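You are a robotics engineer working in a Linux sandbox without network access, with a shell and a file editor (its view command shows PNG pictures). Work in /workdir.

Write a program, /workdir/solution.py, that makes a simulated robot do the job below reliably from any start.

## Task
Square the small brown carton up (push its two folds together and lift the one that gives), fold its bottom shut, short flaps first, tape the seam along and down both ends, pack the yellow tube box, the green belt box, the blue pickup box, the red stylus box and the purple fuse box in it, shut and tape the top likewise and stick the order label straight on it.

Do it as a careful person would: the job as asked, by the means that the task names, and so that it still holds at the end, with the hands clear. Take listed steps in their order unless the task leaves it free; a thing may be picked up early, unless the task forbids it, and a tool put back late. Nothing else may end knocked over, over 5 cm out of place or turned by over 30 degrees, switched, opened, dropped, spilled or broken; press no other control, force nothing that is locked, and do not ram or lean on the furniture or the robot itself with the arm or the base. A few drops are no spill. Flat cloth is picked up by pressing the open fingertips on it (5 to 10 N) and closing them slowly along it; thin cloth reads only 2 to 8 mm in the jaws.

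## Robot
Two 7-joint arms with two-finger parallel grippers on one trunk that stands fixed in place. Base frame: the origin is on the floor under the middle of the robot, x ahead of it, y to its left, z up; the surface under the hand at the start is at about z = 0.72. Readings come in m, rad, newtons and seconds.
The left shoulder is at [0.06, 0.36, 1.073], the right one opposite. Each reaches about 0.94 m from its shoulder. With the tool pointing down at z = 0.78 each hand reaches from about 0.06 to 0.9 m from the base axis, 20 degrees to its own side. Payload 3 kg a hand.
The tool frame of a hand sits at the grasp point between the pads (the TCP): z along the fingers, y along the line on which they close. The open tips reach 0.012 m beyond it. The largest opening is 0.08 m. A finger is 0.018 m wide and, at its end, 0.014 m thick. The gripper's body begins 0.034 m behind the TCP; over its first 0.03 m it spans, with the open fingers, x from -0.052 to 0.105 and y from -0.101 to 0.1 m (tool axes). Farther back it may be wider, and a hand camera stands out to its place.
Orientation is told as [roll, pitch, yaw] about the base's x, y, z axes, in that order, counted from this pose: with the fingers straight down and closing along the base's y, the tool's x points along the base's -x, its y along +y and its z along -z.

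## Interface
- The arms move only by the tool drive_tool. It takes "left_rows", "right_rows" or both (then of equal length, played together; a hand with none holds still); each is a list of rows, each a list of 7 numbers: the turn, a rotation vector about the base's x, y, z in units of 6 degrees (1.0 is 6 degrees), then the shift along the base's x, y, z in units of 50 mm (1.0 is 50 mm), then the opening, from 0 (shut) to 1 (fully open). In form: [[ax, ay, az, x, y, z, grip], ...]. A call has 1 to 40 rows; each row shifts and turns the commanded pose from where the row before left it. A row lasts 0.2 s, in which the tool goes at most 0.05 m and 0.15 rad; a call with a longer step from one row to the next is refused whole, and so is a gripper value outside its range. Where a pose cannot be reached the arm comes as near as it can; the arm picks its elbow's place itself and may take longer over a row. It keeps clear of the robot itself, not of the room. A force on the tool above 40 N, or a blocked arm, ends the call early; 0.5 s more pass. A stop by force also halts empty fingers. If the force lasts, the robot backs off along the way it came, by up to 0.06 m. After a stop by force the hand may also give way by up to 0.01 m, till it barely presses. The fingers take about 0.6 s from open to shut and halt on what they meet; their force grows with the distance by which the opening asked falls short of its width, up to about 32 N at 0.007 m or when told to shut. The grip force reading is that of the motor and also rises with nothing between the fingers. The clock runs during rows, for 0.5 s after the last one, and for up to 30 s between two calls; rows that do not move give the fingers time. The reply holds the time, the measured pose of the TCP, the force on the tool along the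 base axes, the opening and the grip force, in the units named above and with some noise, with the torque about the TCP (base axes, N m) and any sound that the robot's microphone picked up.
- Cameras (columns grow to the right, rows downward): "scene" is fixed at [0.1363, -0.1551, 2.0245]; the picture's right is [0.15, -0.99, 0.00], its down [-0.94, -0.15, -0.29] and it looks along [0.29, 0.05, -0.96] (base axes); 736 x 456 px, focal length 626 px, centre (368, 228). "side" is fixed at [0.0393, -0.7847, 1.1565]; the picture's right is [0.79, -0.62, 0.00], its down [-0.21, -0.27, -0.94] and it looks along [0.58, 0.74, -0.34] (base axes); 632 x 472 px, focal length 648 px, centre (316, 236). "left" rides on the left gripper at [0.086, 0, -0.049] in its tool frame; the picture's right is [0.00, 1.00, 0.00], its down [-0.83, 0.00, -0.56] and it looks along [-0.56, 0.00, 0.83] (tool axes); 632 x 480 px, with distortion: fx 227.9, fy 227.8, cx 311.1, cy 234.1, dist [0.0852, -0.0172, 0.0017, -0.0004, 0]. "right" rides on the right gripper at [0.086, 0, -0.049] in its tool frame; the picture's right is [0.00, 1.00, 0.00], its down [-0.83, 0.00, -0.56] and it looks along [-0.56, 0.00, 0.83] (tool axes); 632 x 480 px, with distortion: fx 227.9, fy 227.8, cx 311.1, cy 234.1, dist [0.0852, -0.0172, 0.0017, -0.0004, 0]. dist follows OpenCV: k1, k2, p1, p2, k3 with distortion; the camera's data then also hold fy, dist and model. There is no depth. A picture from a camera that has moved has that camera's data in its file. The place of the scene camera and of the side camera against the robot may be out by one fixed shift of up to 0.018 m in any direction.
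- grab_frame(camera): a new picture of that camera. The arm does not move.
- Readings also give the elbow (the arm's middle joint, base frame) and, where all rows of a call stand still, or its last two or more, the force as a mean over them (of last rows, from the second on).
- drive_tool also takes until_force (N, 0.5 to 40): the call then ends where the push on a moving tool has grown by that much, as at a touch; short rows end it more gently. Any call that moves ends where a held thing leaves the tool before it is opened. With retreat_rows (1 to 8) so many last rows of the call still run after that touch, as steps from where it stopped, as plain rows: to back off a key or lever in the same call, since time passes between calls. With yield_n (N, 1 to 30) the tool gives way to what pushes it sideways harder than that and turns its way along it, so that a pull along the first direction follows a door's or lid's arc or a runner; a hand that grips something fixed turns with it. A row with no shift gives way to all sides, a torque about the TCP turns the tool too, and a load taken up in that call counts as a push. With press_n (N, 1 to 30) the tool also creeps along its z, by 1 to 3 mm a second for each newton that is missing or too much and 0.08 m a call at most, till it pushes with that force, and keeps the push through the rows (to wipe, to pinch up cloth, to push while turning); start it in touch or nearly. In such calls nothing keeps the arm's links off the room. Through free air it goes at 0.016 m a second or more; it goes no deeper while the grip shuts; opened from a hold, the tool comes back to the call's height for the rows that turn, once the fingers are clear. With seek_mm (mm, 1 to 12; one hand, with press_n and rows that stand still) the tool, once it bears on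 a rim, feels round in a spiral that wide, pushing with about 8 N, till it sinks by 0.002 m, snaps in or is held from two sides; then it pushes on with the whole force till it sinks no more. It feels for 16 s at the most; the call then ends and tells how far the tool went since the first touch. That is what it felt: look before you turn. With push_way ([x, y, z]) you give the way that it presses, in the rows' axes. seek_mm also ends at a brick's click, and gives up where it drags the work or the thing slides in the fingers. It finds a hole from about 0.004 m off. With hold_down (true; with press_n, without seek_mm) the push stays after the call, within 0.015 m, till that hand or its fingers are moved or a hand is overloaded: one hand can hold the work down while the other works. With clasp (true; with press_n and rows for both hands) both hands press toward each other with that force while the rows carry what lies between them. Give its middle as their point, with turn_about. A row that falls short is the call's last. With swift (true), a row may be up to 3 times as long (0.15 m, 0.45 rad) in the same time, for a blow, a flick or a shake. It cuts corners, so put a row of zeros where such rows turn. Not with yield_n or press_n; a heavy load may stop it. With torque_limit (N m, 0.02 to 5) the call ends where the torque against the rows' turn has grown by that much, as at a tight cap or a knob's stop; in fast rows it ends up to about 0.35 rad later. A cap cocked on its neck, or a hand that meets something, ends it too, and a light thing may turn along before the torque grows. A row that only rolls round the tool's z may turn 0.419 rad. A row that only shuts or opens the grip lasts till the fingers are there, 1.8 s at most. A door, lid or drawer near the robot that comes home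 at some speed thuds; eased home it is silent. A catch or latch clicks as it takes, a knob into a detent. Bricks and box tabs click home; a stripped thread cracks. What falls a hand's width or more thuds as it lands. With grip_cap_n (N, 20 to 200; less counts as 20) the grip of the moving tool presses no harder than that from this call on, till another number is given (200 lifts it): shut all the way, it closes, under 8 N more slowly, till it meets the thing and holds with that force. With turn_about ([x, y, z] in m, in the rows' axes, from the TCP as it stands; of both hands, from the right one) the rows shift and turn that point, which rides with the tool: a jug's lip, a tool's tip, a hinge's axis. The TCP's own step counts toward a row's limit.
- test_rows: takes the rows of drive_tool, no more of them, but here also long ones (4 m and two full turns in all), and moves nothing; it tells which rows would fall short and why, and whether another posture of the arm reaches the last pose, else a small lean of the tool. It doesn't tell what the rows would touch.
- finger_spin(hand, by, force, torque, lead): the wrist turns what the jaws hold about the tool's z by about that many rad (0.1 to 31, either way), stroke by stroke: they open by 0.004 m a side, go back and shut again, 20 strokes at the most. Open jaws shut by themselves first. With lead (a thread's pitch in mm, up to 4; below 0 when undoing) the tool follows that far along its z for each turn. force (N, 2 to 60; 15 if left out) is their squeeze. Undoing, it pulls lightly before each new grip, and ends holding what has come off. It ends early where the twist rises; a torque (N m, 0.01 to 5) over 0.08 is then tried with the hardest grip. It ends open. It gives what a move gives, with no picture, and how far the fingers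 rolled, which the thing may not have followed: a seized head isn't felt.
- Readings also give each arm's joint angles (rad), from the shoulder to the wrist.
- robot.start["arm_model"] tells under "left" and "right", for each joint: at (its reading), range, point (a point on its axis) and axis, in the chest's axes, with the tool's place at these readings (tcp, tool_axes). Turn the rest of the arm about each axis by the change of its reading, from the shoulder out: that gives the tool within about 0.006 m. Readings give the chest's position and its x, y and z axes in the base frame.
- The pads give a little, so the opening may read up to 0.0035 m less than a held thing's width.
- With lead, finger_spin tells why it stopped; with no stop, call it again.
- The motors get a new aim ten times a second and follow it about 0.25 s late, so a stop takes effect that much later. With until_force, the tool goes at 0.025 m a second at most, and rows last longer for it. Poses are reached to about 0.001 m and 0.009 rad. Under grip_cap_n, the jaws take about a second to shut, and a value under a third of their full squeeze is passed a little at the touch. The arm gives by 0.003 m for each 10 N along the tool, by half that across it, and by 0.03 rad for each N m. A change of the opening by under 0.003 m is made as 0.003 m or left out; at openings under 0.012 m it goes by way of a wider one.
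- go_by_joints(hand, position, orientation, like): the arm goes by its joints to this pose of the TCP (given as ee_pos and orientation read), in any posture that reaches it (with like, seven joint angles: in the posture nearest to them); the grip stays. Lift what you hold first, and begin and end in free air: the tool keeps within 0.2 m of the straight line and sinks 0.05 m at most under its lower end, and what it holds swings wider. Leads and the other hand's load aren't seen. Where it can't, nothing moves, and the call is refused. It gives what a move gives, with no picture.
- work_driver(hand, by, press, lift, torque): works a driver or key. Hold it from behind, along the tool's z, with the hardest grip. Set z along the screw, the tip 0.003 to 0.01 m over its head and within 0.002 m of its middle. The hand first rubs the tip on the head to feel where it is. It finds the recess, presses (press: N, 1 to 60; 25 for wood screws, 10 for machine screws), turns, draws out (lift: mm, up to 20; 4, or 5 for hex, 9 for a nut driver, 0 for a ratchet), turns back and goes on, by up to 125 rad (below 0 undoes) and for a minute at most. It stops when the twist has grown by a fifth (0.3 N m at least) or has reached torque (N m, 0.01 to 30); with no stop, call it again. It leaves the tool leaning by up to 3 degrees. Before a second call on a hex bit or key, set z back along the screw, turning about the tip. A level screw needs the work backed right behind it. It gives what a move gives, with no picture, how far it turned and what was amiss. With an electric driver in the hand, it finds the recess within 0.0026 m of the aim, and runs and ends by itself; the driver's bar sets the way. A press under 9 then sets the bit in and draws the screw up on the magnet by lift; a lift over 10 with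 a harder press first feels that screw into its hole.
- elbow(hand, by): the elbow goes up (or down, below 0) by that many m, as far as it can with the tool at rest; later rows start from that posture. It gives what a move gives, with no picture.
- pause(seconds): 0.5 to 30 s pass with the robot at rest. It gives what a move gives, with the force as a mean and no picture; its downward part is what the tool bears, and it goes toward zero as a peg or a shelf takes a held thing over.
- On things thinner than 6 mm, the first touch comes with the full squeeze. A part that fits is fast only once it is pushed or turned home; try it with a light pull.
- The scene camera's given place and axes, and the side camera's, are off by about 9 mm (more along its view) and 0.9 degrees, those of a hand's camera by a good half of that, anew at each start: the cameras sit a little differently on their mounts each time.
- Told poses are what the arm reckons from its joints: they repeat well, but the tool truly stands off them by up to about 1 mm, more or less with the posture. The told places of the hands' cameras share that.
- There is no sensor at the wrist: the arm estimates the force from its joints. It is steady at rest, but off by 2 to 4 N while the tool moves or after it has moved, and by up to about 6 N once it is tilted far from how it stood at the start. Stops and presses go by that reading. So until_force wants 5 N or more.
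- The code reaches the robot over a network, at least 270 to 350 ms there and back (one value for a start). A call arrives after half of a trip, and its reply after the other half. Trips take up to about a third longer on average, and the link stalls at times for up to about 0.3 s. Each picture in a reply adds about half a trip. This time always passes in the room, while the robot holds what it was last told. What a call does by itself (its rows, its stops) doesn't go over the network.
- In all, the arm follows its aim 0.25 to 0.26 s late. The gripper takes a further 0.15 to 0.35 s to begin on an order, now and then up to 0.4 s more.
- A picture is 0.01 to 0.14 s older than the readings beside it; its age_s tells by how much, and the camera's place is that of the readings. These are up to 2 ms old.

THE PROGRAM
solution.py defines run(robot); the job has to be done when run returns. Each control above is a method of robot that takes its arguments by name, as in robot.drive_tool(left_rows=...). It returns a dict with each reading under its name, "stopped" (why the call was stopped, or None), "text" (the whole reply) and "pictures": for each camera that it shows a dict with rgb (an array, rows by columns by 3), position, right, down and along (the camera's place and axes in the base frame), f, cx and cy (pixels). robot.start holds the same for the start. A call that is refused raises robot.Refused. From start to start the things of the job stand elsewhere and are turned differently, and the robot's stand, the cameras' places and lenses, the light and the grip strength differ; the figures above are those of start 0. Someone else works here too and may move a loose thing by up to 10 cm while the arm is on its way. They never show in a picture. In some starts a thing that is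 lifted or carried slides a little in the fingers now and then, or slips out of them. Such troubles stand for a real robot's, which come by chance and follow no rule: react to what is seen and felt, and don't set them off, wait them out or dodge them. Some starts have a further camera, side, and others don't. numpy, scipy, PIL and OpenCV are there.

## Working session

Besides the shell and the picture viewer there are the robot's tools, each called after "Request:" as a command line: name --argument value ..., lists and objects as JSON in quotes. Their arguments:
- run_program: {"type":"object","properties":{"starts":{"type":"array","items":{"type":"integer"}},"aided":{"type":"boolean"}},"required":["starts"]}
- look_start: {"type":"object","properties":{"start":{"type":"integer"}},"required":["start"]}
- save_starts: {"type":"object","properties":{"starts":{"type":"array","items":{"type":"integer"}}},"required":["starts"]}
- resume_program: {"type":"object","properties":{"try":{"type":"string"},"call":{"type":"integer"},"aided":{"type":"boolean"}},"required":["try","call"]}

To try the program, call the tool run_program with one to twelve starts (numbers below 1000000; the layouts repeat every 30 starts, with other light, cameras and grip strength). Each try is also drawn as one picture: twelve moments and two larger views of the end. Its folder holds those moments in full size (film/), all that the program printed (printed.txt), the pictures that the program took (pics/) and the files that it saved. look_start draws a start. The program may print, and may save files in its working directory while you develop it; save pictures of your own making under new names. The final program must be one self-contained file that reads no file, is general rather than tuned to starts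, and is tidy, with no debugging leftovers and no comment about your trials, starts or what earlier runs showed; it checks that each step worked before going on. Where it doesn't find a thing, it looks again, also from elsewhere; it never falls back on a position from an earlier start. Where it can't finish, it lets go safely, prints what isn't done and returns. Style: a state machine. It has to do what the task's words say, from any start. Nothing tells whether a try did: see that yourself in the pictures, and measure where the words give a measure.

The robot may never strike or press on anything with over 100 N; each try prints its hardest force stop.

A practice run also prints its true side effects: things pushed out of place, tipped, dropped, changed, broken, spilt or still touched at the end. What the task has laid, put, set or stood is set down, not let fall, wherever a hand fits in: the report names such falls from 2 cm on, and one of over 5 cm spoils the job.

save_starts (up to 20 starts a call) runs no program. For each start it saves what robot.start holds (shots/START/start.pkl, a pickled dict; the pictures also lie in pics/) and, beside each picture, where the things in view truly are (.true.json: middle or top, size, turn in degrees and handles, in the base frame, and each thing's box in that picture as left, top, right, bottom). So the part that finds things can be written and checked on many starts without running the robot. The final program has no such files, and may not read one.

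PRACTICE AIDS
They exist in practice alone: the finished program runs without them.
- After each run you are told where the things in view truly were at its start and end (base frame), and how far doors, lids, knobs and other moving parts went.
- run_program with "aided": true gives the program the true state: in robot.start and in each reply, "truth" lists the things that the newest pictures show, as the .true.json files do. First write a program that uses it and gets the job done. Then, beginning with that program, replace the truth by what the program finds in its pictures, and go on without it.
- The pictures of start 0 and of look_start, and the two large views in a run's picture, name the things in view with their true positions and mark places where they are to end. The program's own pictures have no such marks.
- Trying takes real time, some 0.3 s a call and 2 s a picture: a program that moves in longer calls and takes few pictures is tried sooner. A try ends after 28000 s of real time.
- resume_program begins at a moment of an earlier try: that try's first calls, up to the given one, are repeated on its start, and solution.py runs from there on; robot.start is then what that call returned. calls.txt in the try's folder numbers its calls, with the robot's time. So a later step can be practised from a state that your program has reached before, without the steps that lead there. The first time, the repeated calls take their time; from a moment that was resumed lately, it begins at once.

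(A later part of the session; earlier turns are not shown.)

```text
truly, at the start (base frame, m): small brown carton middle [0.432, 0.067, 0.732], turned -90.0 degrees; yellow tube box middle [0.583, 0.253, 0.747], turned -90.0 degrees; small brown carton inside top [0.395, 0.067, 0.801], turned -90.0 degrees; green belt box middle [0.503, 0.254, 0.741], turned -90.0 degrees; blue pickup box middle [0.37, 0.354, 0.744], turned 102.0 degrees; red stylus box middle [0.418, 0.219, 0.743], turned -90.0 degrees; purple fuse box middle [0.351, 0.231, 0.741], turned -52.0 degrees; order label middle [0.519, -0.259, 0.805], turned -90.0 degrees; carton leaflet middle [0.733, -0.05, 0.853], turned -90.0 degrees; small brown carton back top flap middle [0.51, -0.069, 0.74], turned to 0.0 degrees (shut 90.0, open 0.0); small brown carton front top flap middle [0.51, 0.066, 0.732], turned to 0.0 degrees (shut 90.0, open 0.0); small brown carton left top flap middle [0.506, 0.099, 0.738], turned to 0.0 degrees (shut 90.0, open 0.0); label feeder middle [0.557, -0.259, 0.767], turned -90.0 degrees; orange t-shirt middle [0.953, 0.06, 0.759], its own corners (two of the hem, then the upper outer ends) [[0.872, 0.065, 0.726], [0.948, 0.083, 0.725], [0.969, -0.038, 0.725], [0.892, 0.133, 0.727]], the middle of its top edge [1.043, 0.007, 0.725], 17% lying open; small wash tub middle [0.944, 0.05, 0.765], turned -90.0 degrees; packing job board middle [0.457, -0.051, 0.725], turned -90.0 degrees
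truly, at the end (base frame, m): small brown carton middle [0.433, -0.063, 0.775], turned -143.0 degrees; yellow tube box middle [0.423, 0.023, 0.754], turned 37.0 degrees; small brown carton inside top [0.392, -0.008, 0.738], turned -143.0 degrees; green belt box middle [0.426, 0.025, 0.782], turned 36.0 degrees; blue pickup box middle [0.342, -0.041, 0.754], turned 35.0 degrees; red stylus box middle [0.385, -0.031, 0.748], turned 118.0 degrees; purple fuse box middle [0.342, -0.04, 0.782], turned -144.0 degrees; order label middle [0.368, 0.018, 0.82], turned -53.0 degrees; small brown carton back top flap middle [0.366, 0.016, 0.818], turned to 90.3 degrees (shut 90.0, open 0.0); small brown carton front top flap middle [0.413, -0.036, 0.818], turned to 90.3 degrees (shut 90.0, open 0.0); small brown carton back wall middle [0.345, 0.044, 0.775], turned to 92.8 degrees (shut 90.0, open 0.0); small brown carton right top flap middle [0.334, -0.049, 0.814], turned to 89.9 degrees (shut 90.0, open 0.0); small brown carton left top flap middle [0.444, 0.029, 0.814], turned to 89.9 degrees (shut 90.0, open 0.0); label feeder middle [0.557, -0.26, 0.767], turned -90.0 degrees; small brown carton left wall middle [0.471, 0.051, 0.775], turned to 87.2 degrees (shut 90.0, open 0.0); small brown carton right wall middle [0.308, -0.071, 0.775], turned to 87.2 degrees (shut 90.0, open 0.0)
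truly, parts that move: small brown carton back top flap turns from 90 (shut) to 0 (open) degrees: 0 at the start, -101.1 to 90.3 on the way, 90.3 at the end; small brown carton front top flap turns from 90 (shut) to 0 (open) degrees: 0 at the start, -100.5 to 90.4 on the way, 90.3 at the end; small brown carton left top flap turns from 90 (shut) to 0 (open) degrees: 0 at the start, 0 to 90 on the way, 89.9 at the end; small brown carton left wall turns from 90 (shut) to 0 (open) degrees: 2 at the start, 2 to 125 on the way, 87.2 at the end; small brown carton left bottom flap turns from 90 (shut) to 0 (open) degrees: 0 at the start, 0 to 90 on the way, 89.7 at the end; small brown carton front bottom flap turns from 90 (shut) to 0 (open) degrees: 0 at the start, 0 to 90.4 on the way, 90 at the end; small brown carton back wall turns from 90 (shut) to 0 (open) degrees: 178 at the start, 55 to 178 on the way, 92.8 at the end; small brown carton right wall turns from 90 (shut) to 0 (open) degrees: 2 at the start, 2 to 125 on the way, 87.2 at the end
In 'label': stopped in row 19 (left hand): the force on the tool passed its limit at 40 N (the readings are from after the stop); the commanded pose is now the measured one
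In 'label': the label is not in sight
In 'label': the label is not in sight
In 'label': the label is not in sight
Giving up: 'label' did not succeed.
Not done: stick the label on.

start 2018: the program ran to its end; ended at 697 s after 269 calls; force stops 0; side effects: none; picture: runs/090_start2018/film.png
truly, at the start (base frame, m): small brown carton middle [0.575, 0.065, 0.732], turned -90.0 degrees; yellow tube box middle [0.799, 0.231, 0.742], turned -114.0 degrees; small brown carton inside top [0.538, 0.065, 0.801], turned -90.0 degrees; green belt box middle [0.646, 0.252, 0.741], turned -90.0 degrees; blue pickup box middle [0.502, 0.283, 0.747], turned -66.0 degrees; red stylus box middle [0.722, 0.056, 0.743], turned -55.0 degrees; purple fuse box middle [0.496, 0.207, 0.741], turned -49.0 degrees; order label middle [0.662, -0.261, 0.805], turned -90.0 degrees; label feeder middle [0.7, -0.261, 0.767], turned -90.0 degrees; small brown carton right top flap middle [0.648, -0.103, 0.734], turned to -0.0 degrees (shut 90.0, open 0.0); small brown carton right wall middle [0.575, -0.103, 0.734], turned to 2.0 degrees (shut 90.0, open 0.0); small brown carton back top flap middle [0.652, -0.071, 0.74], turned to 0.0 degrees (shut 90.0, open 0.0); small brown carton back wall middle [0.575, -0.07, 0.74], turned to 178.0 degrees (shut 90.0, open 0.0); packing job board middle [0.6, -0.053, 0.725], turned -90.0 degrees; small brown carton right bottom flap middle [0.501, -0.103, 0.734], turned to -0.0 degrees (shut 90.0, open 0.0); small brown carton back bottom flap middle [0.497, -0.07, 0.74], turned to 0.0 degrees (shut 90.0, open 0.0)
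truly, at the end (base frame, m): small brown carton middle [0.567, -0.081, 0.775], turned -168.0 degrees; yellow tube box middle [0.597, 0.002, 0.754], turned 12.0 degrees; small brown carton inside top [0.552, -0.013, 0.738], turned -168.0 degrees; green belt box middle [0.602, 0.005, 0.782], turned 12.0 degrees; blue pickup box middle [0.491, -0.024, 0.754], turned -170.0 degrees; red stylus box middle [0.537, -0.029, 0.748], turned 102.0 degrees; purple fuse box middle [0.492, -0.023, 0.782], turned -169.0 degrees; order label middle [0.543, 0.022, 0.82], turned -78.0 degrees; small brown carton front top flap middle [0.56, -0.047, 0.818], turned to 90.3 degrees (shut 90.0, open 0.0); small brown carton back top flap middle [0.539, 0.02, 0.818], turned to 90.3 degrees (shut 90.0, open 0.0); small brown carton back wall middle [0.532, 0.054, 0.775], turned to 92.8 degrees (shut 90.0, open 0.0); small brown carton left top flap middle [0.616, -0.001, 0.814], turned to 90.0 degrees (shut 90.0, open 0.0); small brown carton right top flap middle [0.483, -0.026, 0.814], turned to 90.0 degrees (shut 90.0, open 0.0); label feeder middle [0.7, -0.261, 0.767], turned -90.0 degrees; small brown carton left wall middle [0.649, 0.008, 0.775], turned to 87.2 degrees (shut 90.0, open 0.0); small brown carton right wall middle [0.45, -0.034, 0.775], turned to 87.2 degrees (shut 90.0, open 0.0)
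truly, parts that move: small brown carton right top flap turns from 90 (shut) to 0 (open) degrees: -0 at the start, -0 to 90.7 on the way, 90 at the end; small brown carton right wall turns from 90 (shut) to 0 (open) degrees: 2 at the start, 2 to 125.6 on the way, 87.2 at the end; small brown carton back top flap turns from 90 (shut) to 0 (open) degrees: 0 at the start, -100.5 to 90.3 on the way, 90.3 at the end; small brown carton back wall turns from 90 (shut) to 0 (open) degrees: 178 at the start, 54.4 to 178 on the way, 92.8 at the end; small brown carton right bottom flap turns from 90 (shut) to 0 (open) degrees: -0 at the start, -0 to 90 on the way, 89.7 at the end; small brown carton back bottom flap turns from 90 (shut) to 0 (open) degrees: 0 at the start, -1.5 to 90.3 on the way, 90 at the end; small brown carton left bottom flap turns from 90 (shut) to 0 (open) degrees: 0 at the start, 0 to 90.1 on the way, 89.7 at the end; small brown carton front bottom flap turns from 90 (shut) to 0 (open) degrees: 0 at the start, 0 to 90.4 on the way, 90 at the end
The carton is packed, taped and labelled.
```

```bash
cd /workdir; echo 2013; grep -B4 "TROUBLE a pose" runs/090_start2013/log.txt | grep -v ' ~' | sed 's/ C\[.*//' | cut -c1-260 | head -10; echo 2017; grep -B9 -A3 "TROUBLE stopped" runs/090_start2017/log.txt | sed 's/ C\[.*//' | cut -c1-200; for r in 2012 2016; do echo $r; grep -B6 "TROUBLE a pose" runs/090_start$r/log.txt | grep -v ' ~' | sed 's/ C\[.*//' | cut -c1-260; done
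```

```text
2013
[29] raise_flaps t=512 upright 0.402 -0.008 y123.9 s-2 [  0   0 -88 -80]
  #188 t523 drive r[0.3339,-0.0903,0.869]F[0,0,1]w0.0032 
  #189 t526 drive l[0.3197,0.1666,0.9514]F[3,0,0]w0.0  left hand out of reach, approached as far as the arm can: row 5 (row 5: joint 4 at its end (1 is at the shoulder); short by 0.006 m and 0.035 rad)
  TROUBLE a pose was out of reach
--
[32] raise_flaps t=542 upright 0.400 -0.011 y123.4 s-2 [  0   0 -88 -80]
  #198 t553 drive r[0.3325,-0.0923,0.8682]F[1,1,1]w0.0032 
  #199 t555 drive l[0.294,0.1189,0.9659]F[3,0,1]w0.0  left hand out of reach, approached as far as the arm can: row 2 (row 2: joint 4 at its end (1 is at the shoulder); short by 0.029 m and 0.052 rad)
  TROUBLE a pose was out of reach
--
2017
  #235 ~ re[0.6,0.3,0.4][-0.1,-0.0,0.2] G0
  see find_label [1.0] 0s [519.6, -261.4, 805.0]
  #237 t615 drive r[0.4788,-0.2615,0.8156]F[1,1,-1]w0.0317 
  #237 ~ re[-0.1,-0.6,0.4][0.2,0.0,0.1] G0
  #238 t622 drive r[0.4872,-0.2617,0.8423]F[2,0,-1]w0.0005 
  #238 ~ re[0.3,-0.8,1.1][0.2,0.0,0.1] G25
  #239 t626 drive l[0.4054,0.1058,0.905]F[2,1,2]w0.0 r[0.3646,0.0133,0.9012]F[2,0,-1]w0.0005 
  #239 ~ le[0.3,0.7,0.0][-0.0,0.2,-0.2] re[-0.2,-0.8,0.3][0.3,0.0,-0.1] G25
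  #240 t630 drive l[0.3953,0.0375,0.8355]F[2,2,0]w0.0007 r[0.3443,-0.0022,0.8466]F[2,0,-2]w0.0005 stopped in row 19 (left hand): the force on the tool passed its limit at 40 N (the readings are from a
  TROUBLE stopped in row 19 (left hand): the force on the tool passed its limit at 40 N (the readings are from after the stop); the commanded pose is now the measured one
  #241 t633 drive l[0.3992,0.0665,1.0595]F[2,1,0]w0.011 
  #241 ~ le[-0.5,0.7,-0.5][0.1,0.1,0.0] G25
  #242 t637 drive r[0.3183,-0.0215,1.0596]F[3,0,-3]w0.0103 
2012
[11] fold_long t=180 inverted 0.599 -0.020 y90.8 s2 [62 62 -1  5]
  #61 t187 drive l[0.5977,0.0026,0.8957]F[1,1,5]w0.0797 r[0.6449,-0.0416,0.9305]F[1,-1,7]w0.0 
  #62 t189 drive l[0.5973,0.0523,0.9952]F[1,0,-1]w0.0797 r[0.6444,-0.0323,0.9051]F[0,-4,5]w0.0 
  #63 t195 drive l[0.5293,0.0177,0.9598]F[-2,4,8]w0.0  left hand out of reach, approached as far as the arm can: row 23 (row 23: the arm would meet the other arm; short by 0.004 m and 0.0 rad)
  TROUBLE a pose was out of reach
2016
[9] fold_long t=144 inverted 0.600 -0.108 y87.2 s2 [62 58 -3  3]
  #41 t151 drive l[0.6006,-0.0859,0.8963]F[0,0,2]w0.0801 r[0.644,-0.1319,0.9301]F[-2,-2,5]w0.0 
  #42 t153 drive l[0.6029,-0.0361,0.9959]F[2,0,0]w0.0801 r[0.6445,-0.123,0.9051]F[-4,-1,6]w0.0 
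  #43 t158 drive l[0.5332,-0.0661,0.9593]F[0,4,6]w0.0  left hand out of reach, approached as far as the arm can: row 23 (row 23: the arm would meet the other arm; short by 0.004 m and 0.0 rad)
  TROUBLE a pose was out of reach
```

```bash
cd /workdir; ls; ls -d runs/* | tail -5; wc -l src/*; cat build.sh
```

```text
__pycache__
build.sh
cal
dev
k
pics
runs
shots
solution.py
src
src_064
src_069
src_076
src_081
src_088
src_090
start0
tools
v
runs/090_start2014
runs/090_start2015
runs/090_start2016
runs/090_start2017
runs/090_start2018
   140 src/00_head.py
   214 src/10_arms.py
   126 src/20_things.py
   131 src/25_fit.py
   425 src/30_eyes.py
   127 src/40_grasps.py
   209 src/50_paths.py
   733 src/60_job.py
  2105 total
#!/bin/bash
# build.sh [dev hook files...] -> solution.py ; prog.py is always the plain program
cd /workdir; cat src/[0-6]*.py > dev/prog.py; cat dev/prog.py "$@" > solution.py; python3 -m py_compile solution.py
```

```bash
cd /workdir; cat src/60_job.py
```

```text
# ----------------------------------------------------------------------------------------- job

SQUARE_UP, FOLD_BOTTOM, TAPE_BOTTOM, PACK, FOLD_TOP, TAPE_TOP, STOW_GUN, STICK_LABEL = STEPS = (
    "square the carton up", "fold its bottom shut", "tape its bottom", "pack the boxes",
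    "fold its top shut", "tape its top", "put the tape gun back", "stick the label on")
TRIES = {"assess": 60, "pack": 18, "clear": 6, "square": 6, "fold_short": 7, "fold_long": 7,
         "pin": 8, "inspect_flaps": 12, "tape": 9, "inspect_tape": 9, "stow_gun": 5}
OTHER_TRIES = 4


class Job:
    """The state machine: each state is a method that returns the name of the next one."""

    def __init__(self, robot):
        self.arms = Arms(robot)
        self.eyes = Eyes(self.arms)
        self.board = self.carton = None
        self.boxes = dict.fromkeys(ITEMS)   # those still to be packed, as last seen
        self.done = set()
        self.strips = Counter()     # of tape, by the carton's posture
        self.inspected = set()      # the postures in which taping is over
        self.gun_home = None        # where the tape gun first lay
        self.gun_slide = None       # how far it has slid in the right hand, while that holds it
        self.box_origin = None      # where the left hand took the box that it holds
        self.visits = Counter()

    def run(self, state):
        while state != "finished":
            self.visits[state] += 1
            if self.visits[state] > TRIES.get(state, OTHER_TRIES):
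                print(f"Giving up: '{state}' did not succeed.")
                break
            try:
                state = getattr(self, state)()
            except Trouble as trouble:
                print(f"In '{state}': {trouble}")
                self.withdraw()
                state = "assess" if self.carton else "survey"
        missing = [step for step in STEPS if step not in self.done]
        if missing:
            self.withdraw()
            print("Not done: " + "; ".join(missing) + ".")
        else:
            print("The carton is packed, taped and labelled.")

    # Looking

    def survey(self):
        """Find the board, calibrate the hand cameras on it, and find the carton and the boxes."""
        arms, eyes = self.arms, self.eyes
        elsewhere = vec(0.04, 0, 0.03) * (self.visits["survey"] - 1)
        arms.travel(*(Pose(vec(0.44, y, 1.06) + elsewhere, downward(-X), OPEN) for y in (0.14, -0.32)))
        views = eyes.look(*HANDS)
        board = eyes.find_board(views)
        if board is None:
            raise Trouble("the board is not in sight")
        middle = Carton("lying", *board.point(-0.02, 0.04, 0)[:2], 0, 88)
        arms.travel(lookout(middle, 1), lookout(middle, -1))
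        views += eyes.look(*HANDS)
        arms.travel(Pose(board.point(-0.06, 0.25, 0.24), downward(-X), OPEN),
                    Pose(board.point(-0.09, -0.19, 0.25), downward(-X), OPEN))
        views += eyes.look(*HANDS)
        views, self.board, self.carton = eyes.calibrate(views, board)
        for name in ITEMS:
            self.boxes[name] = eyes.find_box(views, name, self.board)
        return self.next_step()

    def assess(self):
        """Look at the carton from both sides and choose what to do with it."""
        for distance, up in ((0.15, 0.0), (0.22, 0.06), (0.14, 0.14)):
            self.arms.travel(*(lookout(self.carton, side, distance) + Z * up for side in (1, -1)))
            carton = self.eyes.find_carton(self.eyes.look(*HANDS), self.carton, self.board)
            if carton:
                self.carton = carton
                return self.next_step()
        raise Trouble("the carton is not in sight")

    def see_carton(self, views, flaps_known=False):
        """Measure the carton again in the middle of a step."""
        carton = self.eyes.find_carton(views, self.carton, self.board, flaps_known)
        if carton is None or carton.posture != self.carton.posture:
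            raise Trouble("the carton does not stand as it should")
        self.carton = carton

    def next_step(self):
        carton = self.carton
        short, long = carton.flaps[:2], carton.flaps[2:]
        if carton.posture == "lying":
            if self.crowded():
                return "clear"
            if abs(carton.skew) > 14:
                return "square"
            self.done.add(SQUARE_UP)
            return "stand"
        if carton.posture == "on end":
            return "set_upright"
        upright = carton.posture == "upright"
        if min(long) > FOLDED:
            self.done.add(FOLD_TOP if upright else FOLD_BOTTOM)
            if carton.posture not in self.inspected:
                return "inspect_tape"
            if STOW_GUN not in self.done and self.visits["stow_gun"] < (5 if upright else 2):
                return "stow_gun"
            return "label" if upright else "tip_over"
        if upright and self.boxes:
            return "pack" if max(long) < -60 else "clear" if self.crowded() else "spread"
        if min(long) > 27:
            return "pin"
        return "fold_short" if min(short) < 50 else "fold_long"

    def withdraw(self):
        """Set down what the hands hold, let go and take both hands up."""
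        raising = (functools.partial(self.raise_hand, hand) for hand in HANDS)
        for attempt in (self.return_gun, self.return_box, self.lower_loads, *raising):
            try:
                attempt()
            except Trouble as trouble:
                print(f"While withdrawing: {trouble}")
        self.gun_slide = self.box_origin = None
        self.arms.settle(*HANDS)

    def lower_loads(self):
        for hand in filter(self.arms.holds, HANDS):
            low = self.arms.aim[hand].at_height(BOARD_TOP + 0.02)
            self.arms.move(**{hand: [low.but(speed=GENTLE)]}, until_force=6)

    def raise_hand(self, hand):
        pose = self.arms.aim[hand].but(opening=min(OPEN, self.arms.width(hand) + 0.01))
        clear = pose + Z * 0.05 if pose.R[2, 2] < -0.85 else pose.back(0.05)
        rising = [clear.but(speed=SLOW), clear.at_height(1.06)] if pose.p[2] < 1.0 else []
        self.arms.move(**{hand: [pose.but(wait=0.2)] + rising}, grip_cap_n=FULL_GRIP)

    # Erecting

    def workplace(self, posture):
        """The carton at the place on the board where both arms get at it best."""
        x, y = self.board.p[:2]
        if posture == "upright":        # a low carton has to be farther from the leaflet
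            ahead = np.interp(x, [0.46, 0.51], [-0.062, -0.055])
            best = np.interp(x, [0.46, 0.51, 0.66], [-0.01, 0.03, -0.04])
        else:
            ahead = np.interp(x, [0.46, 0.51, 0.61], [-0.015, -0.022, -0.055])
            best = np.interp(x, [0.51, 0.66], [0.03, -0.04])
        left = np.clip(best - y, 0.02, 0.08)
        x, y, _ = self.board.point(ahead, left, 0)
        return Carton(posture, x, y, np.interp(x, [0.405, 0.44, 0.555, 0.605], [124, 121, 99, 89]))

    def square(self):
        left, right = squaring_paths(self.carton)
        self.arms.move(left[:3], right[:3])
        self.arms.move(left[3:], right[3:])
        shift = self.carton.left * WIDTH * (0.245 - sincos(self.carton.skew)[0] / 2)
        self.carton = replace(self.carton, x=self.carton.x + shift[0], y=self.carton.y + shift[1],
                              skew=5.0)
        return "assess"

    def pinch(self, path, hand="left"):
        """Follow a path with one hand and shut it on a flap."""
        self.arms.move(**{hand: path + [path[-1].but(opening=SHUT, wait=0.4)]})
        if not 0.0015 < self.arms.width(hand) < 0.006:
            raise Trouble("the flap is not between the fingers")

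    def stand(self):
        """Take the lying carton by its upper bottom flap and stand it on its head."""
        carton, goal = self.carton, self.workplace("inverted")
        goal.yaw += 4       # folding the short flaps turns it back
        start, R = carton.middle, carton.R
        s, c = sincos(carton.skew)
        grasp = Pose(start + R @ vec(WIDTH / 2 * c + CARD / 2, -WIDTH / 2 * s, HEIGHT / 2 + 0.048),
                     frame(-R[:, 2], R[:, 1]), 0.048)
        over = Pose(grasp.p + vec(-0.07, 0, 0.1), rot(R[:, 1], 45) @ grasp.R, 0.048)
        self.arms.move([Pose(over.p + vec(0.05, 0.1, 0.06), downward(-X), 0.048)],
                       [lookout(goal, -1, 0.3)])
        self.arms.unwind("left", over + Z * 0.03, ELBOW_AHEAD)
        self.pinch([grasp.back(0.05), grasp.but(speed=0.08)])

        def held(pitch, share, z, **how):
            Q = rot(Z, (goal.yaw - carton.yaw) * share) @ rot(R[:, 1], pitch)
            place = start + (goal.middle - start) * min(1, pitch / 90)
            return carried(grasp, start, vec(place[0], place[1], z), Q, **how)

        low = goal.middle[2]
        down = held(90, 1, low, speed=GENTLE)
        self.arms.move([held(0, 0, start[2] + 0.04, speed=SLOW), held(20, 0.05, 0.88),
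                        held(45, 0.15, 0.89), held(70, 0.3, 0.88), held(90, 0.45, 0.868),
                        held(90, 1, 0.865), held(90, 1, low + 0.012, speed=SLOW), down,
                        down.but(opening=0.032, wait=0.2), (down + Z * 0.07).but(speed=0.15)])
        self.carton = replace(goal, skew=carton.skew)
        return "assess"

    def tip_over(self):
        """Tilt the taped carton away, pinch the flap that rises, and lay the carton on its end."""
        arms, carton, tilt = self.arms, self.carton, 27
        left, near = carton.left, carton.near
        foot = vec(carton.x, carton.y, BOARD_TOP)
        edge, Q = foot - near * 0.099, rot(left, tilt)

        def pressing(angle, press, **how):
            point = edge + rot(left, angle) @ (near * 0.028 - left * 0.01 + Z * (0.157 - press))
            return tip(point, downward(-near), 0.048, x=-FINGER_EDGE, **how)

        grasp = Pose(edge + Q @ near * 0.196 + left * LONG_HINGE - near * 0.028 - Z * 0.011,
                     frame(-near, Z), 0.032)
        over = Pose(grasp.p + near * 0.06 + Z * 0.15, rot(left, 45) @ grasp.R, 0.032)
        arms.move([Pose(over.p + Z * 0.07 + left * 0.05, downward(azimuth(carton.yaw - 45))), over,
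                   grasp.back(0.08) + Z * 0.03, grasp.back(0.08)],
                  [None, pressing(0, -0.12) - left * 0.1, pressing(0, -0.06)])
        arms.move(right=[pressing(0, -0.012, speed=0.08, wait=0.2)])
        arms.settle("right")
        arms.move(right=[pressing(0, 0.004, speed=GENTLE, wait=0.2)])
        arms.move(right=[pressing(angle, 0.004, speed=0.06) for angle in (3, 6, 10, 15, 20, 24, tilt)])
        self.pinch([grasp.back(0.04).but(speed=0.15), grasp.but(speed=0.06)])
        goal = self.workplace("on end")
        start = edge + Q @ (foot + Z * 0.0785 - edge)
        end = goal.middle

        def held(angle, place, **how):
            share = (angle - tilt) / (90 - tilt)
            R = rot(Z, wrap(goal.yaw - carton.yaw) * share) @ rot(left, angle - tilt)
            return carried(grasp, start, place, R, **how)

        down = held(90, end, speed=GENTLE)
        arms.move([None, None, held(tilt, start + Z * 0.02), held(60, end + Z * 0.055),
                   held(90, end + Z * 0.03), held(90, end + Z * 0.012), down,
                   down.but(opening=0.032, wait=0.2), down.back(0.06).but(speed=0.15)],
                  [pressing(tilt, 0) + Z * 0.05 - left * 0.02, lookout(carton, -1, 0.3)])
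        x, y, _ = end - goal.near * 0.0335
        self.carton = replace(goal, x=x, y=y, skew=-carton.skew)
        return "set_upright"

    def set_upright(self):
        """Pinch a top flap of the carton that lies on its end and stand it on its bottom."""
        carton, goal = self.carton, self.workplace("upright")
        left, near = carton.left, carton.near
        start, end = carton.middle + near * 0.0335, goal.middle + Z * 0.0335
        grasp = Pose(start + near * 0.063 + left * LONG_HINGE + Z * 0.019,
                     rot(left, 10) @ frame(-near, Z), 0.048)

        def held(angle, place, **how):
            R = rot(Z, wrap(goal.yaw - carton.yaw) * angle / 90) @ rot(left, angle)
            return carried(grasp, start, place, R, **how)

        self.pinch([carried(grasp.back(0.065), start, start + Z * 0.06, rot(left, 20),
                            opening=0.048), grasp.back(0.055), grasp.but(speed=0.08)])
        down = held(90, end, speed=GENTLE)
        self.arms.move([held(0, start + Z * 0.04), held(45, (start + end) / 2 + Z * 0.063),
                        held(90, end + Z * 0.055), held(90, end + Z * 0.012), down,
                        down.but(opening=0.024, wait=0.2), down.back(0.1).but(speed=0.15)])
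        self.carton = replace(goal, skew=carton.skew)
        return "assess"

    # Flaps

    def fold_short(self):
        carton = self.carton
        peak, hold = (106, 3.0) if carton.posture == "upright" else (120, 1.0)
        side = 1 if carton.y > -0.1 or carton.x < 0.54 else -1
        worker, other = HANDS[::side]
        self.arms.move(**{other: [lookout(carton, -side, 0.28)]})
        for end, angle in ((-1, carton.flaps[1]), (1, carton.flaps[0])):
            if angle < 50:
                self.arms.move(**{worker: short_flap_path(carton, side, end, peak, hold)})
        self.carton = replace(carton, flaps=(62, 62) + carton.flaps[2:])
        return "assess"

    def fold_long(self):
        """Fold the long flaps over the short ones, one hand always holding down what is shut."""
        arms, carton = self.arms, self.carton
        left, upright = carton.left, carton.posture == "upright"
        if upright:
            rising = sweeping_path(carton, -1, 58, lambda angle: np.interp(
                angle, [-70, -20, 30], [0.05, 0, -0.048]))
            shutting = [long_flap_push(carton, -1, angle, -0.048, 0.052) for angle in (72, 86)]
            shutting.append(long_flap_push(carton, -1, 90, -0.048, 0.052, -0.004, GENTLE))
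            pinning = [seam_pin(carton, -25, 0.06) + left * 0.02, seam_pin(carton, -25, 0.04),
                       seam_pin(carton, -25, 0.004, speed=SLOW)]
            pinning += [seam_pin(carton, angle, speed=SLOW) for angle in (0, 20, 40, 60, 75, 87)]
            pinning.append(seam_pin(carton, 90, -0.007, speed=GENTLE))
        else:
            rising = dragging_path(carton, -1, 60)
            shutting = [long_flap_drag(carton, -1, angle) for angle in (75, 88)]
            pinning = dragging_path(carton, 1, 90) + [long_flap_drag(carton, 1, 90, 0.0065, GENTLE)]
        hold = tip(carton.point(0.029, 0, 0.001 - SHORT_DROP), downward(left, 12), OPEN,
                   x=FINGER_EDGE, speed=0.08)
        arms.move([(hold + Z * 0.1).but(speed=FAST), (hold + Z * 0.04).but(speed=0.15), hold], rising)
        arms.move([(hold + Z * 0.04 + left * 0.005).but(speed=FAST),
                   (hold + Z * 0.1 + left * 0.05).but(speed=FAST)], [None, None] + shutting)
        if upright:     # the left flap lies too far out for the pin to get behind it
            arms.move(sweeping_path(carton, 1, 60, lambda angle: -0.03)
< truncated lines 290-439 >
...lide
                arms.hold_down(15)
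                arms.move(right=[at(-0.127, -0.03, 97, speed=0.12), at(-0.12, -0.064, 97, speed=SLOW),
                                 at(0.008 - END_WALL, -0.064, 97, speed=0.03),
                                 at(0.026 - END_WALL, -0.006, 97, speed=0.06), at(-0.105, 0.018, 97)])
                if "rip" in arms.heard:
                    break
            self.return_gun()
        else:
            raise Trouble("the tape does not catch")
        arms.move(right=[at(-0.088, 0.018, 88), at(-0.085, 0.009, 87, speed=GENTLE),
                         at(-0.05, 0.009, 86)])
        pin = arms.aim["left"].but(opening=OPEN)
        arms.move([pin + Z * 0.05])
        arms.settle("left")
        arms.move([pin + Z * 0.07 + carton.left * 0.14, side_pin(carton, 0.05) + carton.left * 0.04,
                   None, side_pin(carton, 0.01, speed=SLOW), side_pin(carton, -0.005, speed=GENTLE)],
                  [None, None, at(0.04, 0.0085, 85, speed=SLOW)])
        arms.hold_down(24)
        arms.move(right=[at(0.097, 0.008, 82), at(0.112, 0.009, 72), at(0.124, 0.006, 52, speed=SLOW),
                         at(0.122, -0.003, 30, speed=SLOW, wait=0.2)])
        grip = arms.reading["right_grasp_force"]
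        speed = np.interp(grip, [24, TAPING_GRIP], [0.14, 0.07])
        for slope in (*range(round(np.interp(grip, [22, TAPING_GRIP], [18, 30])), 29, 3), 30):
            stroke = [at(0.122, -0.003, slope), at(END_WALL - 0.006, -0.004, slope, speed=0.03),
                      at(END_WALL - 0.012 - slope * 0.0004, -0.052, slope, speed=speed, wait=0.2)]
            if slope == 30 or arms.reaches("right", stroke):
                break
        arms.move(right=stroke + [at(0.112, -0.048, 40), at(0.122, -0.05, 55)],
                  grip_cap_n=TAPING_GRIP)
        self.strips[carton.posture] += 1
        arms.move(right=[at(0.16, -0.035, 55, speed=0.15), at(0.16, 0.1, 80, speed=0.15)],
                  grip_cap_n=FULL_GRIP)
        arms.move([side_pin(carton, 0.06) + carton.left * 0.03], [None, self.gun_beside()])
        arms.travel(lookout(carton, 1, 0.2))
        self.return_gun()
        return "inspect_tape"

    def inspect_tape(self):
        """Look at the seam and at both ends."""
        carton = self.carton
        poses = []
        for side in (1, -1):
            way = unit(carton.left * 0.6 - carton.near) * side
            poses.append(Pose(carton.point(0, 0, 0.14) + way * 0.15, downward(way), OPEN))
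        self.arms.travel(*poses)
        views = self.eyes.look(*HANDS)
        self.see_carton(views)
        self.arms.travel(lookout(carton, 1), lookout(carton, -1))
        if min(self.carton.flaps[2:]) > FOLDED:
            if self.eyes.taped(views, replace(self.carton, flaps=ALL_SHUT)):
                self.done.add(TAPE_TOP if carton.posture == "upright" else TAPE_BOTTOM)
            elif self.strips[carton.posture] < 3:
                print("The tape is not complete; laying another strip.")
                return "pin"
            self.inspected.add(carton.posture)
        return self.next_step()

    # Boxes

    def obstacles(self, but, carton=None):
        others = [box for name, box in self.boxes.items() if box and name != but]
        return furniture(self.board) + (carton or self.carton).panels() + others

    def in_the_way(self, box):
        """Whether a box lies where the carton or the hands around it have to go."""
        edge = max(0.235, self.workplace("upright").y - self.board.p[1] + 0.15)
        return ((box.corners() - self.board.p) @ self.board.R[:, 1]).min() < edge

    def crowded(self):
        """Whether a box that is still to be packed is in the way, or may be."""
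        return any(box is None or self.in_the_way(box) for box in self.boxes.values())

    def search_box(self, name):
        """Look over the board, from one place after another, till a box is found."""
        for x, y in ((-0.06, 0.28), (0.05, 0.4), (-0.16, 0.4), (0.0, 0.1), (-0.12, -0.05)):
            self.arms.travel(Pose(self.board.point(x, y, 0.3), downward(-X), OPEN))
            box = self.eyes.find_box(self.eyes.look("left"), name, self.board)
            if box:
                self.boxes[name] = box
                return box
        raise Trouble(f"the {name} is not in sight")

    def hover(self, name, grips):
        """Go above a box with the best of some grips that the arm can take, and look at it again.

        Returns that grip, or None if there is none.
        """
        for _ in range(3):
            box = self.boxes[name] or self.search_box(name)
            for grip in ranked(grips(box), box, self.obstacles(name))[:12]:
                pose = grip.pose(box)
                above = pose.back(0.09)
                path = [above.at_height(max(above.p[2], 0.95)), above]
                if self.arms.reaches("left", path + [pose]):
                    break
            else:
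                return None
            self.arms.move(path)
            self.arms.settle("left")
            seen = self.eyes.find_box(self.eyes.look("left"), name, self.board, box)
            self.boxes[name] = seen
            if (seen and np.abs(seen.corners() - box.corners()).max() < 0.012
                    and clearance(grip.pose(seen), self.obstacles(name)) > 0):
                return grip
            self.arms.move(path[:1])
        raise Trouble(f"the {name} is not where it was seen")

    def pick(self, name, grip):
        """Take the box under the left hand and lift it."""
        arms, box = self.arms, self.boxes[name]
        pose = grip.pose(box)
        arms.move([pose.back(0.03)])
        self.boxes[name] = None
        if arms.move([pose.but(speed=GENTLE)], until_force=8):
            raise Trouble(f"the fingers met something at the {name}")
        arms.move([pose.but(opening=SHUT, wait=0.4)], grip_cap_n=LIGHT_GRIP)
        if abs(arms.width("left") - grip.width(box)) > 0.006:
            raise Trouble(f"the {name} is not between the fingers")
        self.box_origin = Pose(pose.p, pose.R)
        arms.move([(self.box_origin + Z * 0.03).but(speed=SLOW), self.box_origin.at_height(0.93)])

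    def put(self, pose):
        """Set the box in the left hand down, and rise from it."""
        arms = self.arms
        arms.move([(pose + Z * 0.02).but(speed=0.15)])
        arms.move([pose.but(speed=GENTLE)], until_force=7)
        self.box_origin = None
        free = arms.aim["left"].but(opening=arms.width("left") + 0.01)
        arms.move([free.but(wait=0.2), free.back(0.03).but(speed=SLOW),
                   free.back(0.03).at_height(0.96)], grip_cap_n=FULL_GRIP)

    def return_box(self):
        """Set the box in the left hand down where it was taken, if there is one."""
        if self.box_origin and self.arms.holds("left"):
            self.arms.move([self.arms.aim["left"].at_height(0.94), self.box_origin.at_height(0.94)])
            self.put(self.box_origin)

    def parking(self, name, box, grip):
        """Free places beside the work for a held box, as it would lie there, the best first."""
        later = replace(self.workplace("upright"), flaps=(0, 0, -80, -80))
        obstacles = self.obstacles(name) + later.panels()
        level, item = replace(grip, roll=0.0, yaw=0.0), ITEMS[name]
        places = []
        for x, y, yaw in itertools.product(np.linspace(-0.11, 0.115, 6), (0.3, 0.34, 0.46, 0.52),
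                                           (0, -90, 180)):
            floor = self.board.point(x, y, 0 if y < BOARD_SIZE[1] / 2 else TABLE_TOP - BOARD_TOP)
            spot = resting(floor, rot(Z, yaw - 90 * grip.quarter_turns + 180) @ turn(grip.lean),
                           box.size)
            gap = min(block.distance(spot.p) for block in obstacles[2:]) - max(box.size) / 2
            if gap < 0.012 or self.in_the_way(spot):
                continue
            cost = effort(level.pose(spot), obstacles)
            later_grips = packing_grips(spot, item) if item.lies_flat(box) else [level]
            if cost is not None and ranked(later_grips, spot, obstacles):
                places.append((cost + np.linalg.norm(spot.p - box.p) - min(gap, 0.035) * 40, spot))
        return [(spot, level.pose(spot)) for _, spot in sorted(places, key=FIRST)]

    def shift_box(self, name, grip):
        """Move the box under the hand to a place where it is out of the way and easy to take."""
        if grip is None:
            raise Trouble(f"there is no way to take the {name}")
        taking = grip.pose(self.boxes[name])
        for spot, pose in self.parking(name, self.boxes[name], grip):
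            if self.arms.reaches("left", [taking, taking.at_height(0.93), pose.at_height(0.93), pose]):
                break
        else:
            raise Trouble(f"there is no free place for the {name}")
        self.pick(name, grip)
        pose = (pose + Z * 0.001).but(opening=None)
        self.arms.move([pose.at_height(0.93)])
        self.put(pose)
        self.boxes[name] = None if any(grip.lean) else spot

    def clear(self):
        """Move the boxes out of the space that the work needs."""
        self.arms.move(right=[lookout(self.carton, -1, 0.3).but(R=downward(-X))])
        for name, box in list(self.boxes.items()):
            if self.in_the_way(box or self.search_box(name)):
                self.shift_box(name, self.hover(name, moving_grips))
        return "assess"

    def pack(self):
        """Put the next box in its place in the carton."""
        arms = self.arms
        name = next(iter(self.boxes))
        item = ITEMS[name]
        if np.linalg.norm(arms.aim["right"].p - lookout(self.carton, -1, 0.25).p) > 0.03:
            arms.move(right=[lookout(self.carton, -1, 0.25)])
        if self.boxes[name] is None and self.lies_inside(name):     # it slipped into the carton
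            return self.count_packed(name)
        grip = self.hover(name, lambda box: (
            packing_grips if item.lies_flat(box) else turning_grips)(box, item))
        if grip is None or any(grip.lean):
            grip = grip or self.hover(name, moving_grips)
            if grip is None and self.in_the_way(self.boxes[name]):
                return "raise_flaps"
            self.shift_box(name, grip)
            return "pack"

        def place(carton):
            reach = packing_reach(item)
            z = BOARD_TOP + 2 * CARD + item.base + item.size[2] + 0.001 - grip.depth + FINGER_TIP
            pose = Pose(carton.point(item.left, reach), downward(carton.near * -np.sign(reach)))
            return pose.at_height(max(z, carton.rim - 0.031))

        self.pick(name, grip)
        arms.move([place(self.carton).at_height(0.94)])
        arms.settle("left")
        self.see_carton(self.eyes.look(*HANDS), flaps_known=True)
        self.put(place(self.carton))
        arms.settle("left")
        if not (self.eyes.shows_inside(self.eyes.look("left"), self.carton, name)
                or self.lies_inside(name)):
            raise Trouble(f"the {name} is not in the carton")
        return self.count_packed(name)

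    def lies_inside(self, name):
        """Look into the carton for a box, from the near end and from the side."""
        for way in (self.carton.near, self.carton.left):
            self.arms.travel(Pose(self.carton.point(0, 0, 0.16) - way * 0.05, downward(way), OPEN))
            if self.eyes.shows_inside(self.eyes.look("left"), self.carton, name):
                return True
        return False

    def count_packed(self, name):
        del self.boxes[name]
        if self.boxes:
            return "pack"
        self.done.add(PACK)
        return "assess"

    # Label

    def label(self):
        """Lay the label beside the seam with the right hand and press it on with the left."""
        arms, carton = self.arms, self.carton
        left, near = carton.left, carton.near
        for x, z, camera_side in ((-0.02, 0.24, -Y), (0.03, 0.2, -X)):
            arms.travel(right=Pose(self.board.point(x, -0.208, z), downward(camera_side), OPEN))
            label = self.eyes.find_label(self.eyes.look("right"), self.board)
            if label:
                break
        else:
            raise Trouble("the label is not in sight")
        R = label.R @ rot(Y, 50) @ frame(X, -Y)
        grasp = tip(label.point(-0.033, 0, 0.001), R, 0.032)
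        shut = grasp.but(opening=SHUT, speed=0.01)
        arms.move(right=[grasp.back(0.06) + Z * 0.05, grasp.back(0.03).but(speed=SLOW),
                         grasp.but(speed=0.05, wait=0.2)])
        arms.move(right=[(shut + vec(x, 0, z)).but(wait=0.4) for x, z in (   # glue lets go slowly
            (0, 0), (0.005, 0.01), (0.0055, 0.013), (0.006, 0.016), (0.007, 0.019), (0.008, 0.026))])
        middle, (s, c) = carton.point(0.036, 0, 0.002), sincos(50)
        R = frame(-near * c - Z * s, -left)

        def laying(angle, up=0.0, **how):
            sine, cosine = sincos(angle)
            return tip(middle - near * 0.045 + 0.06 * (near * cosine + Z * sine)
                       + 0.019 * (near * c + Z * s) + Z * up, R, **how)

        way = unit(left - near)
        pin = tip(middle - near * 0.028, downward(way, 35), SHUT, x=FINGER_EDGE)
        arms.move([None, None, pin + way * 0.12 + Z * 0.12, pin + way * 0.07 + Z * 0.07],
                  [(shut + vec(0.01, 0, 0.035)).but(speed=0.06),
                   (shut + vec(-0.05, 0, 0.12)).but(speed=0.15), laying(55, 0.05), laying(55, 0.008)])
        laid = laying(2, speed=0.06, wait=0.2)
        arms.move([None] * 5 + [(pin + way * 0.005 + Z * 0.012).but(speed=SLOW),
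                                (pin - Z * 0.004).but(speed=GENTLE, wait=0.2)],
                  [laying(angle, speed=0.06) for angle in (55, 40, 25, 12)] + [laid])
        free = laid.but(opening=0.01, speed=0.02, wait=0.4)
        arms.move(right=[free] + [free + near * d + Z * 0.002 for d in (0.006, 0.012, 0.025)]
                  + [(free + near * 0.04 + Z * 0.02).but(speed=0.06, wait=0),
                     (free + near * 0.04 + Z * 0.15 - left * 0.2).but(speed=FAST, wait=0)])
        path = [pin + Z * 0.025]
        for along in (0.0, 0.03):
            press = tip(middle + near * along, downward(left), SHUT)
            path += [press + Z * 0.02, (press + Z * 0.008).but(speed=SLOW),
                     (press - Z * 0.003).but(speed=0.012, wait=0.4),
                     (press + Z * 0.02).but(speed=SLOW)]
        arms.move(path + [path[-1] + Z * 0.08])
        return "inspect_label"

    def inspect_label(self):
        for distance, up in ((0.15, 0.0), (0.13, 0.05), (0.2, 0.0)):
            self.arms.travel(*(lookout(self.carton, side, distance) + Z * up for side in (1, -1)))
            views = self.eyes.look(*HANDS)
            self.see_carton(views)
            if self.eyes.labelled(views, self.carton):
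                self.done.add(STICK_LABEL)
                return "finished"
        raise Trouble("the label is not straight on the carton")


def run(robot):
    Job(robot).run("survey")
```

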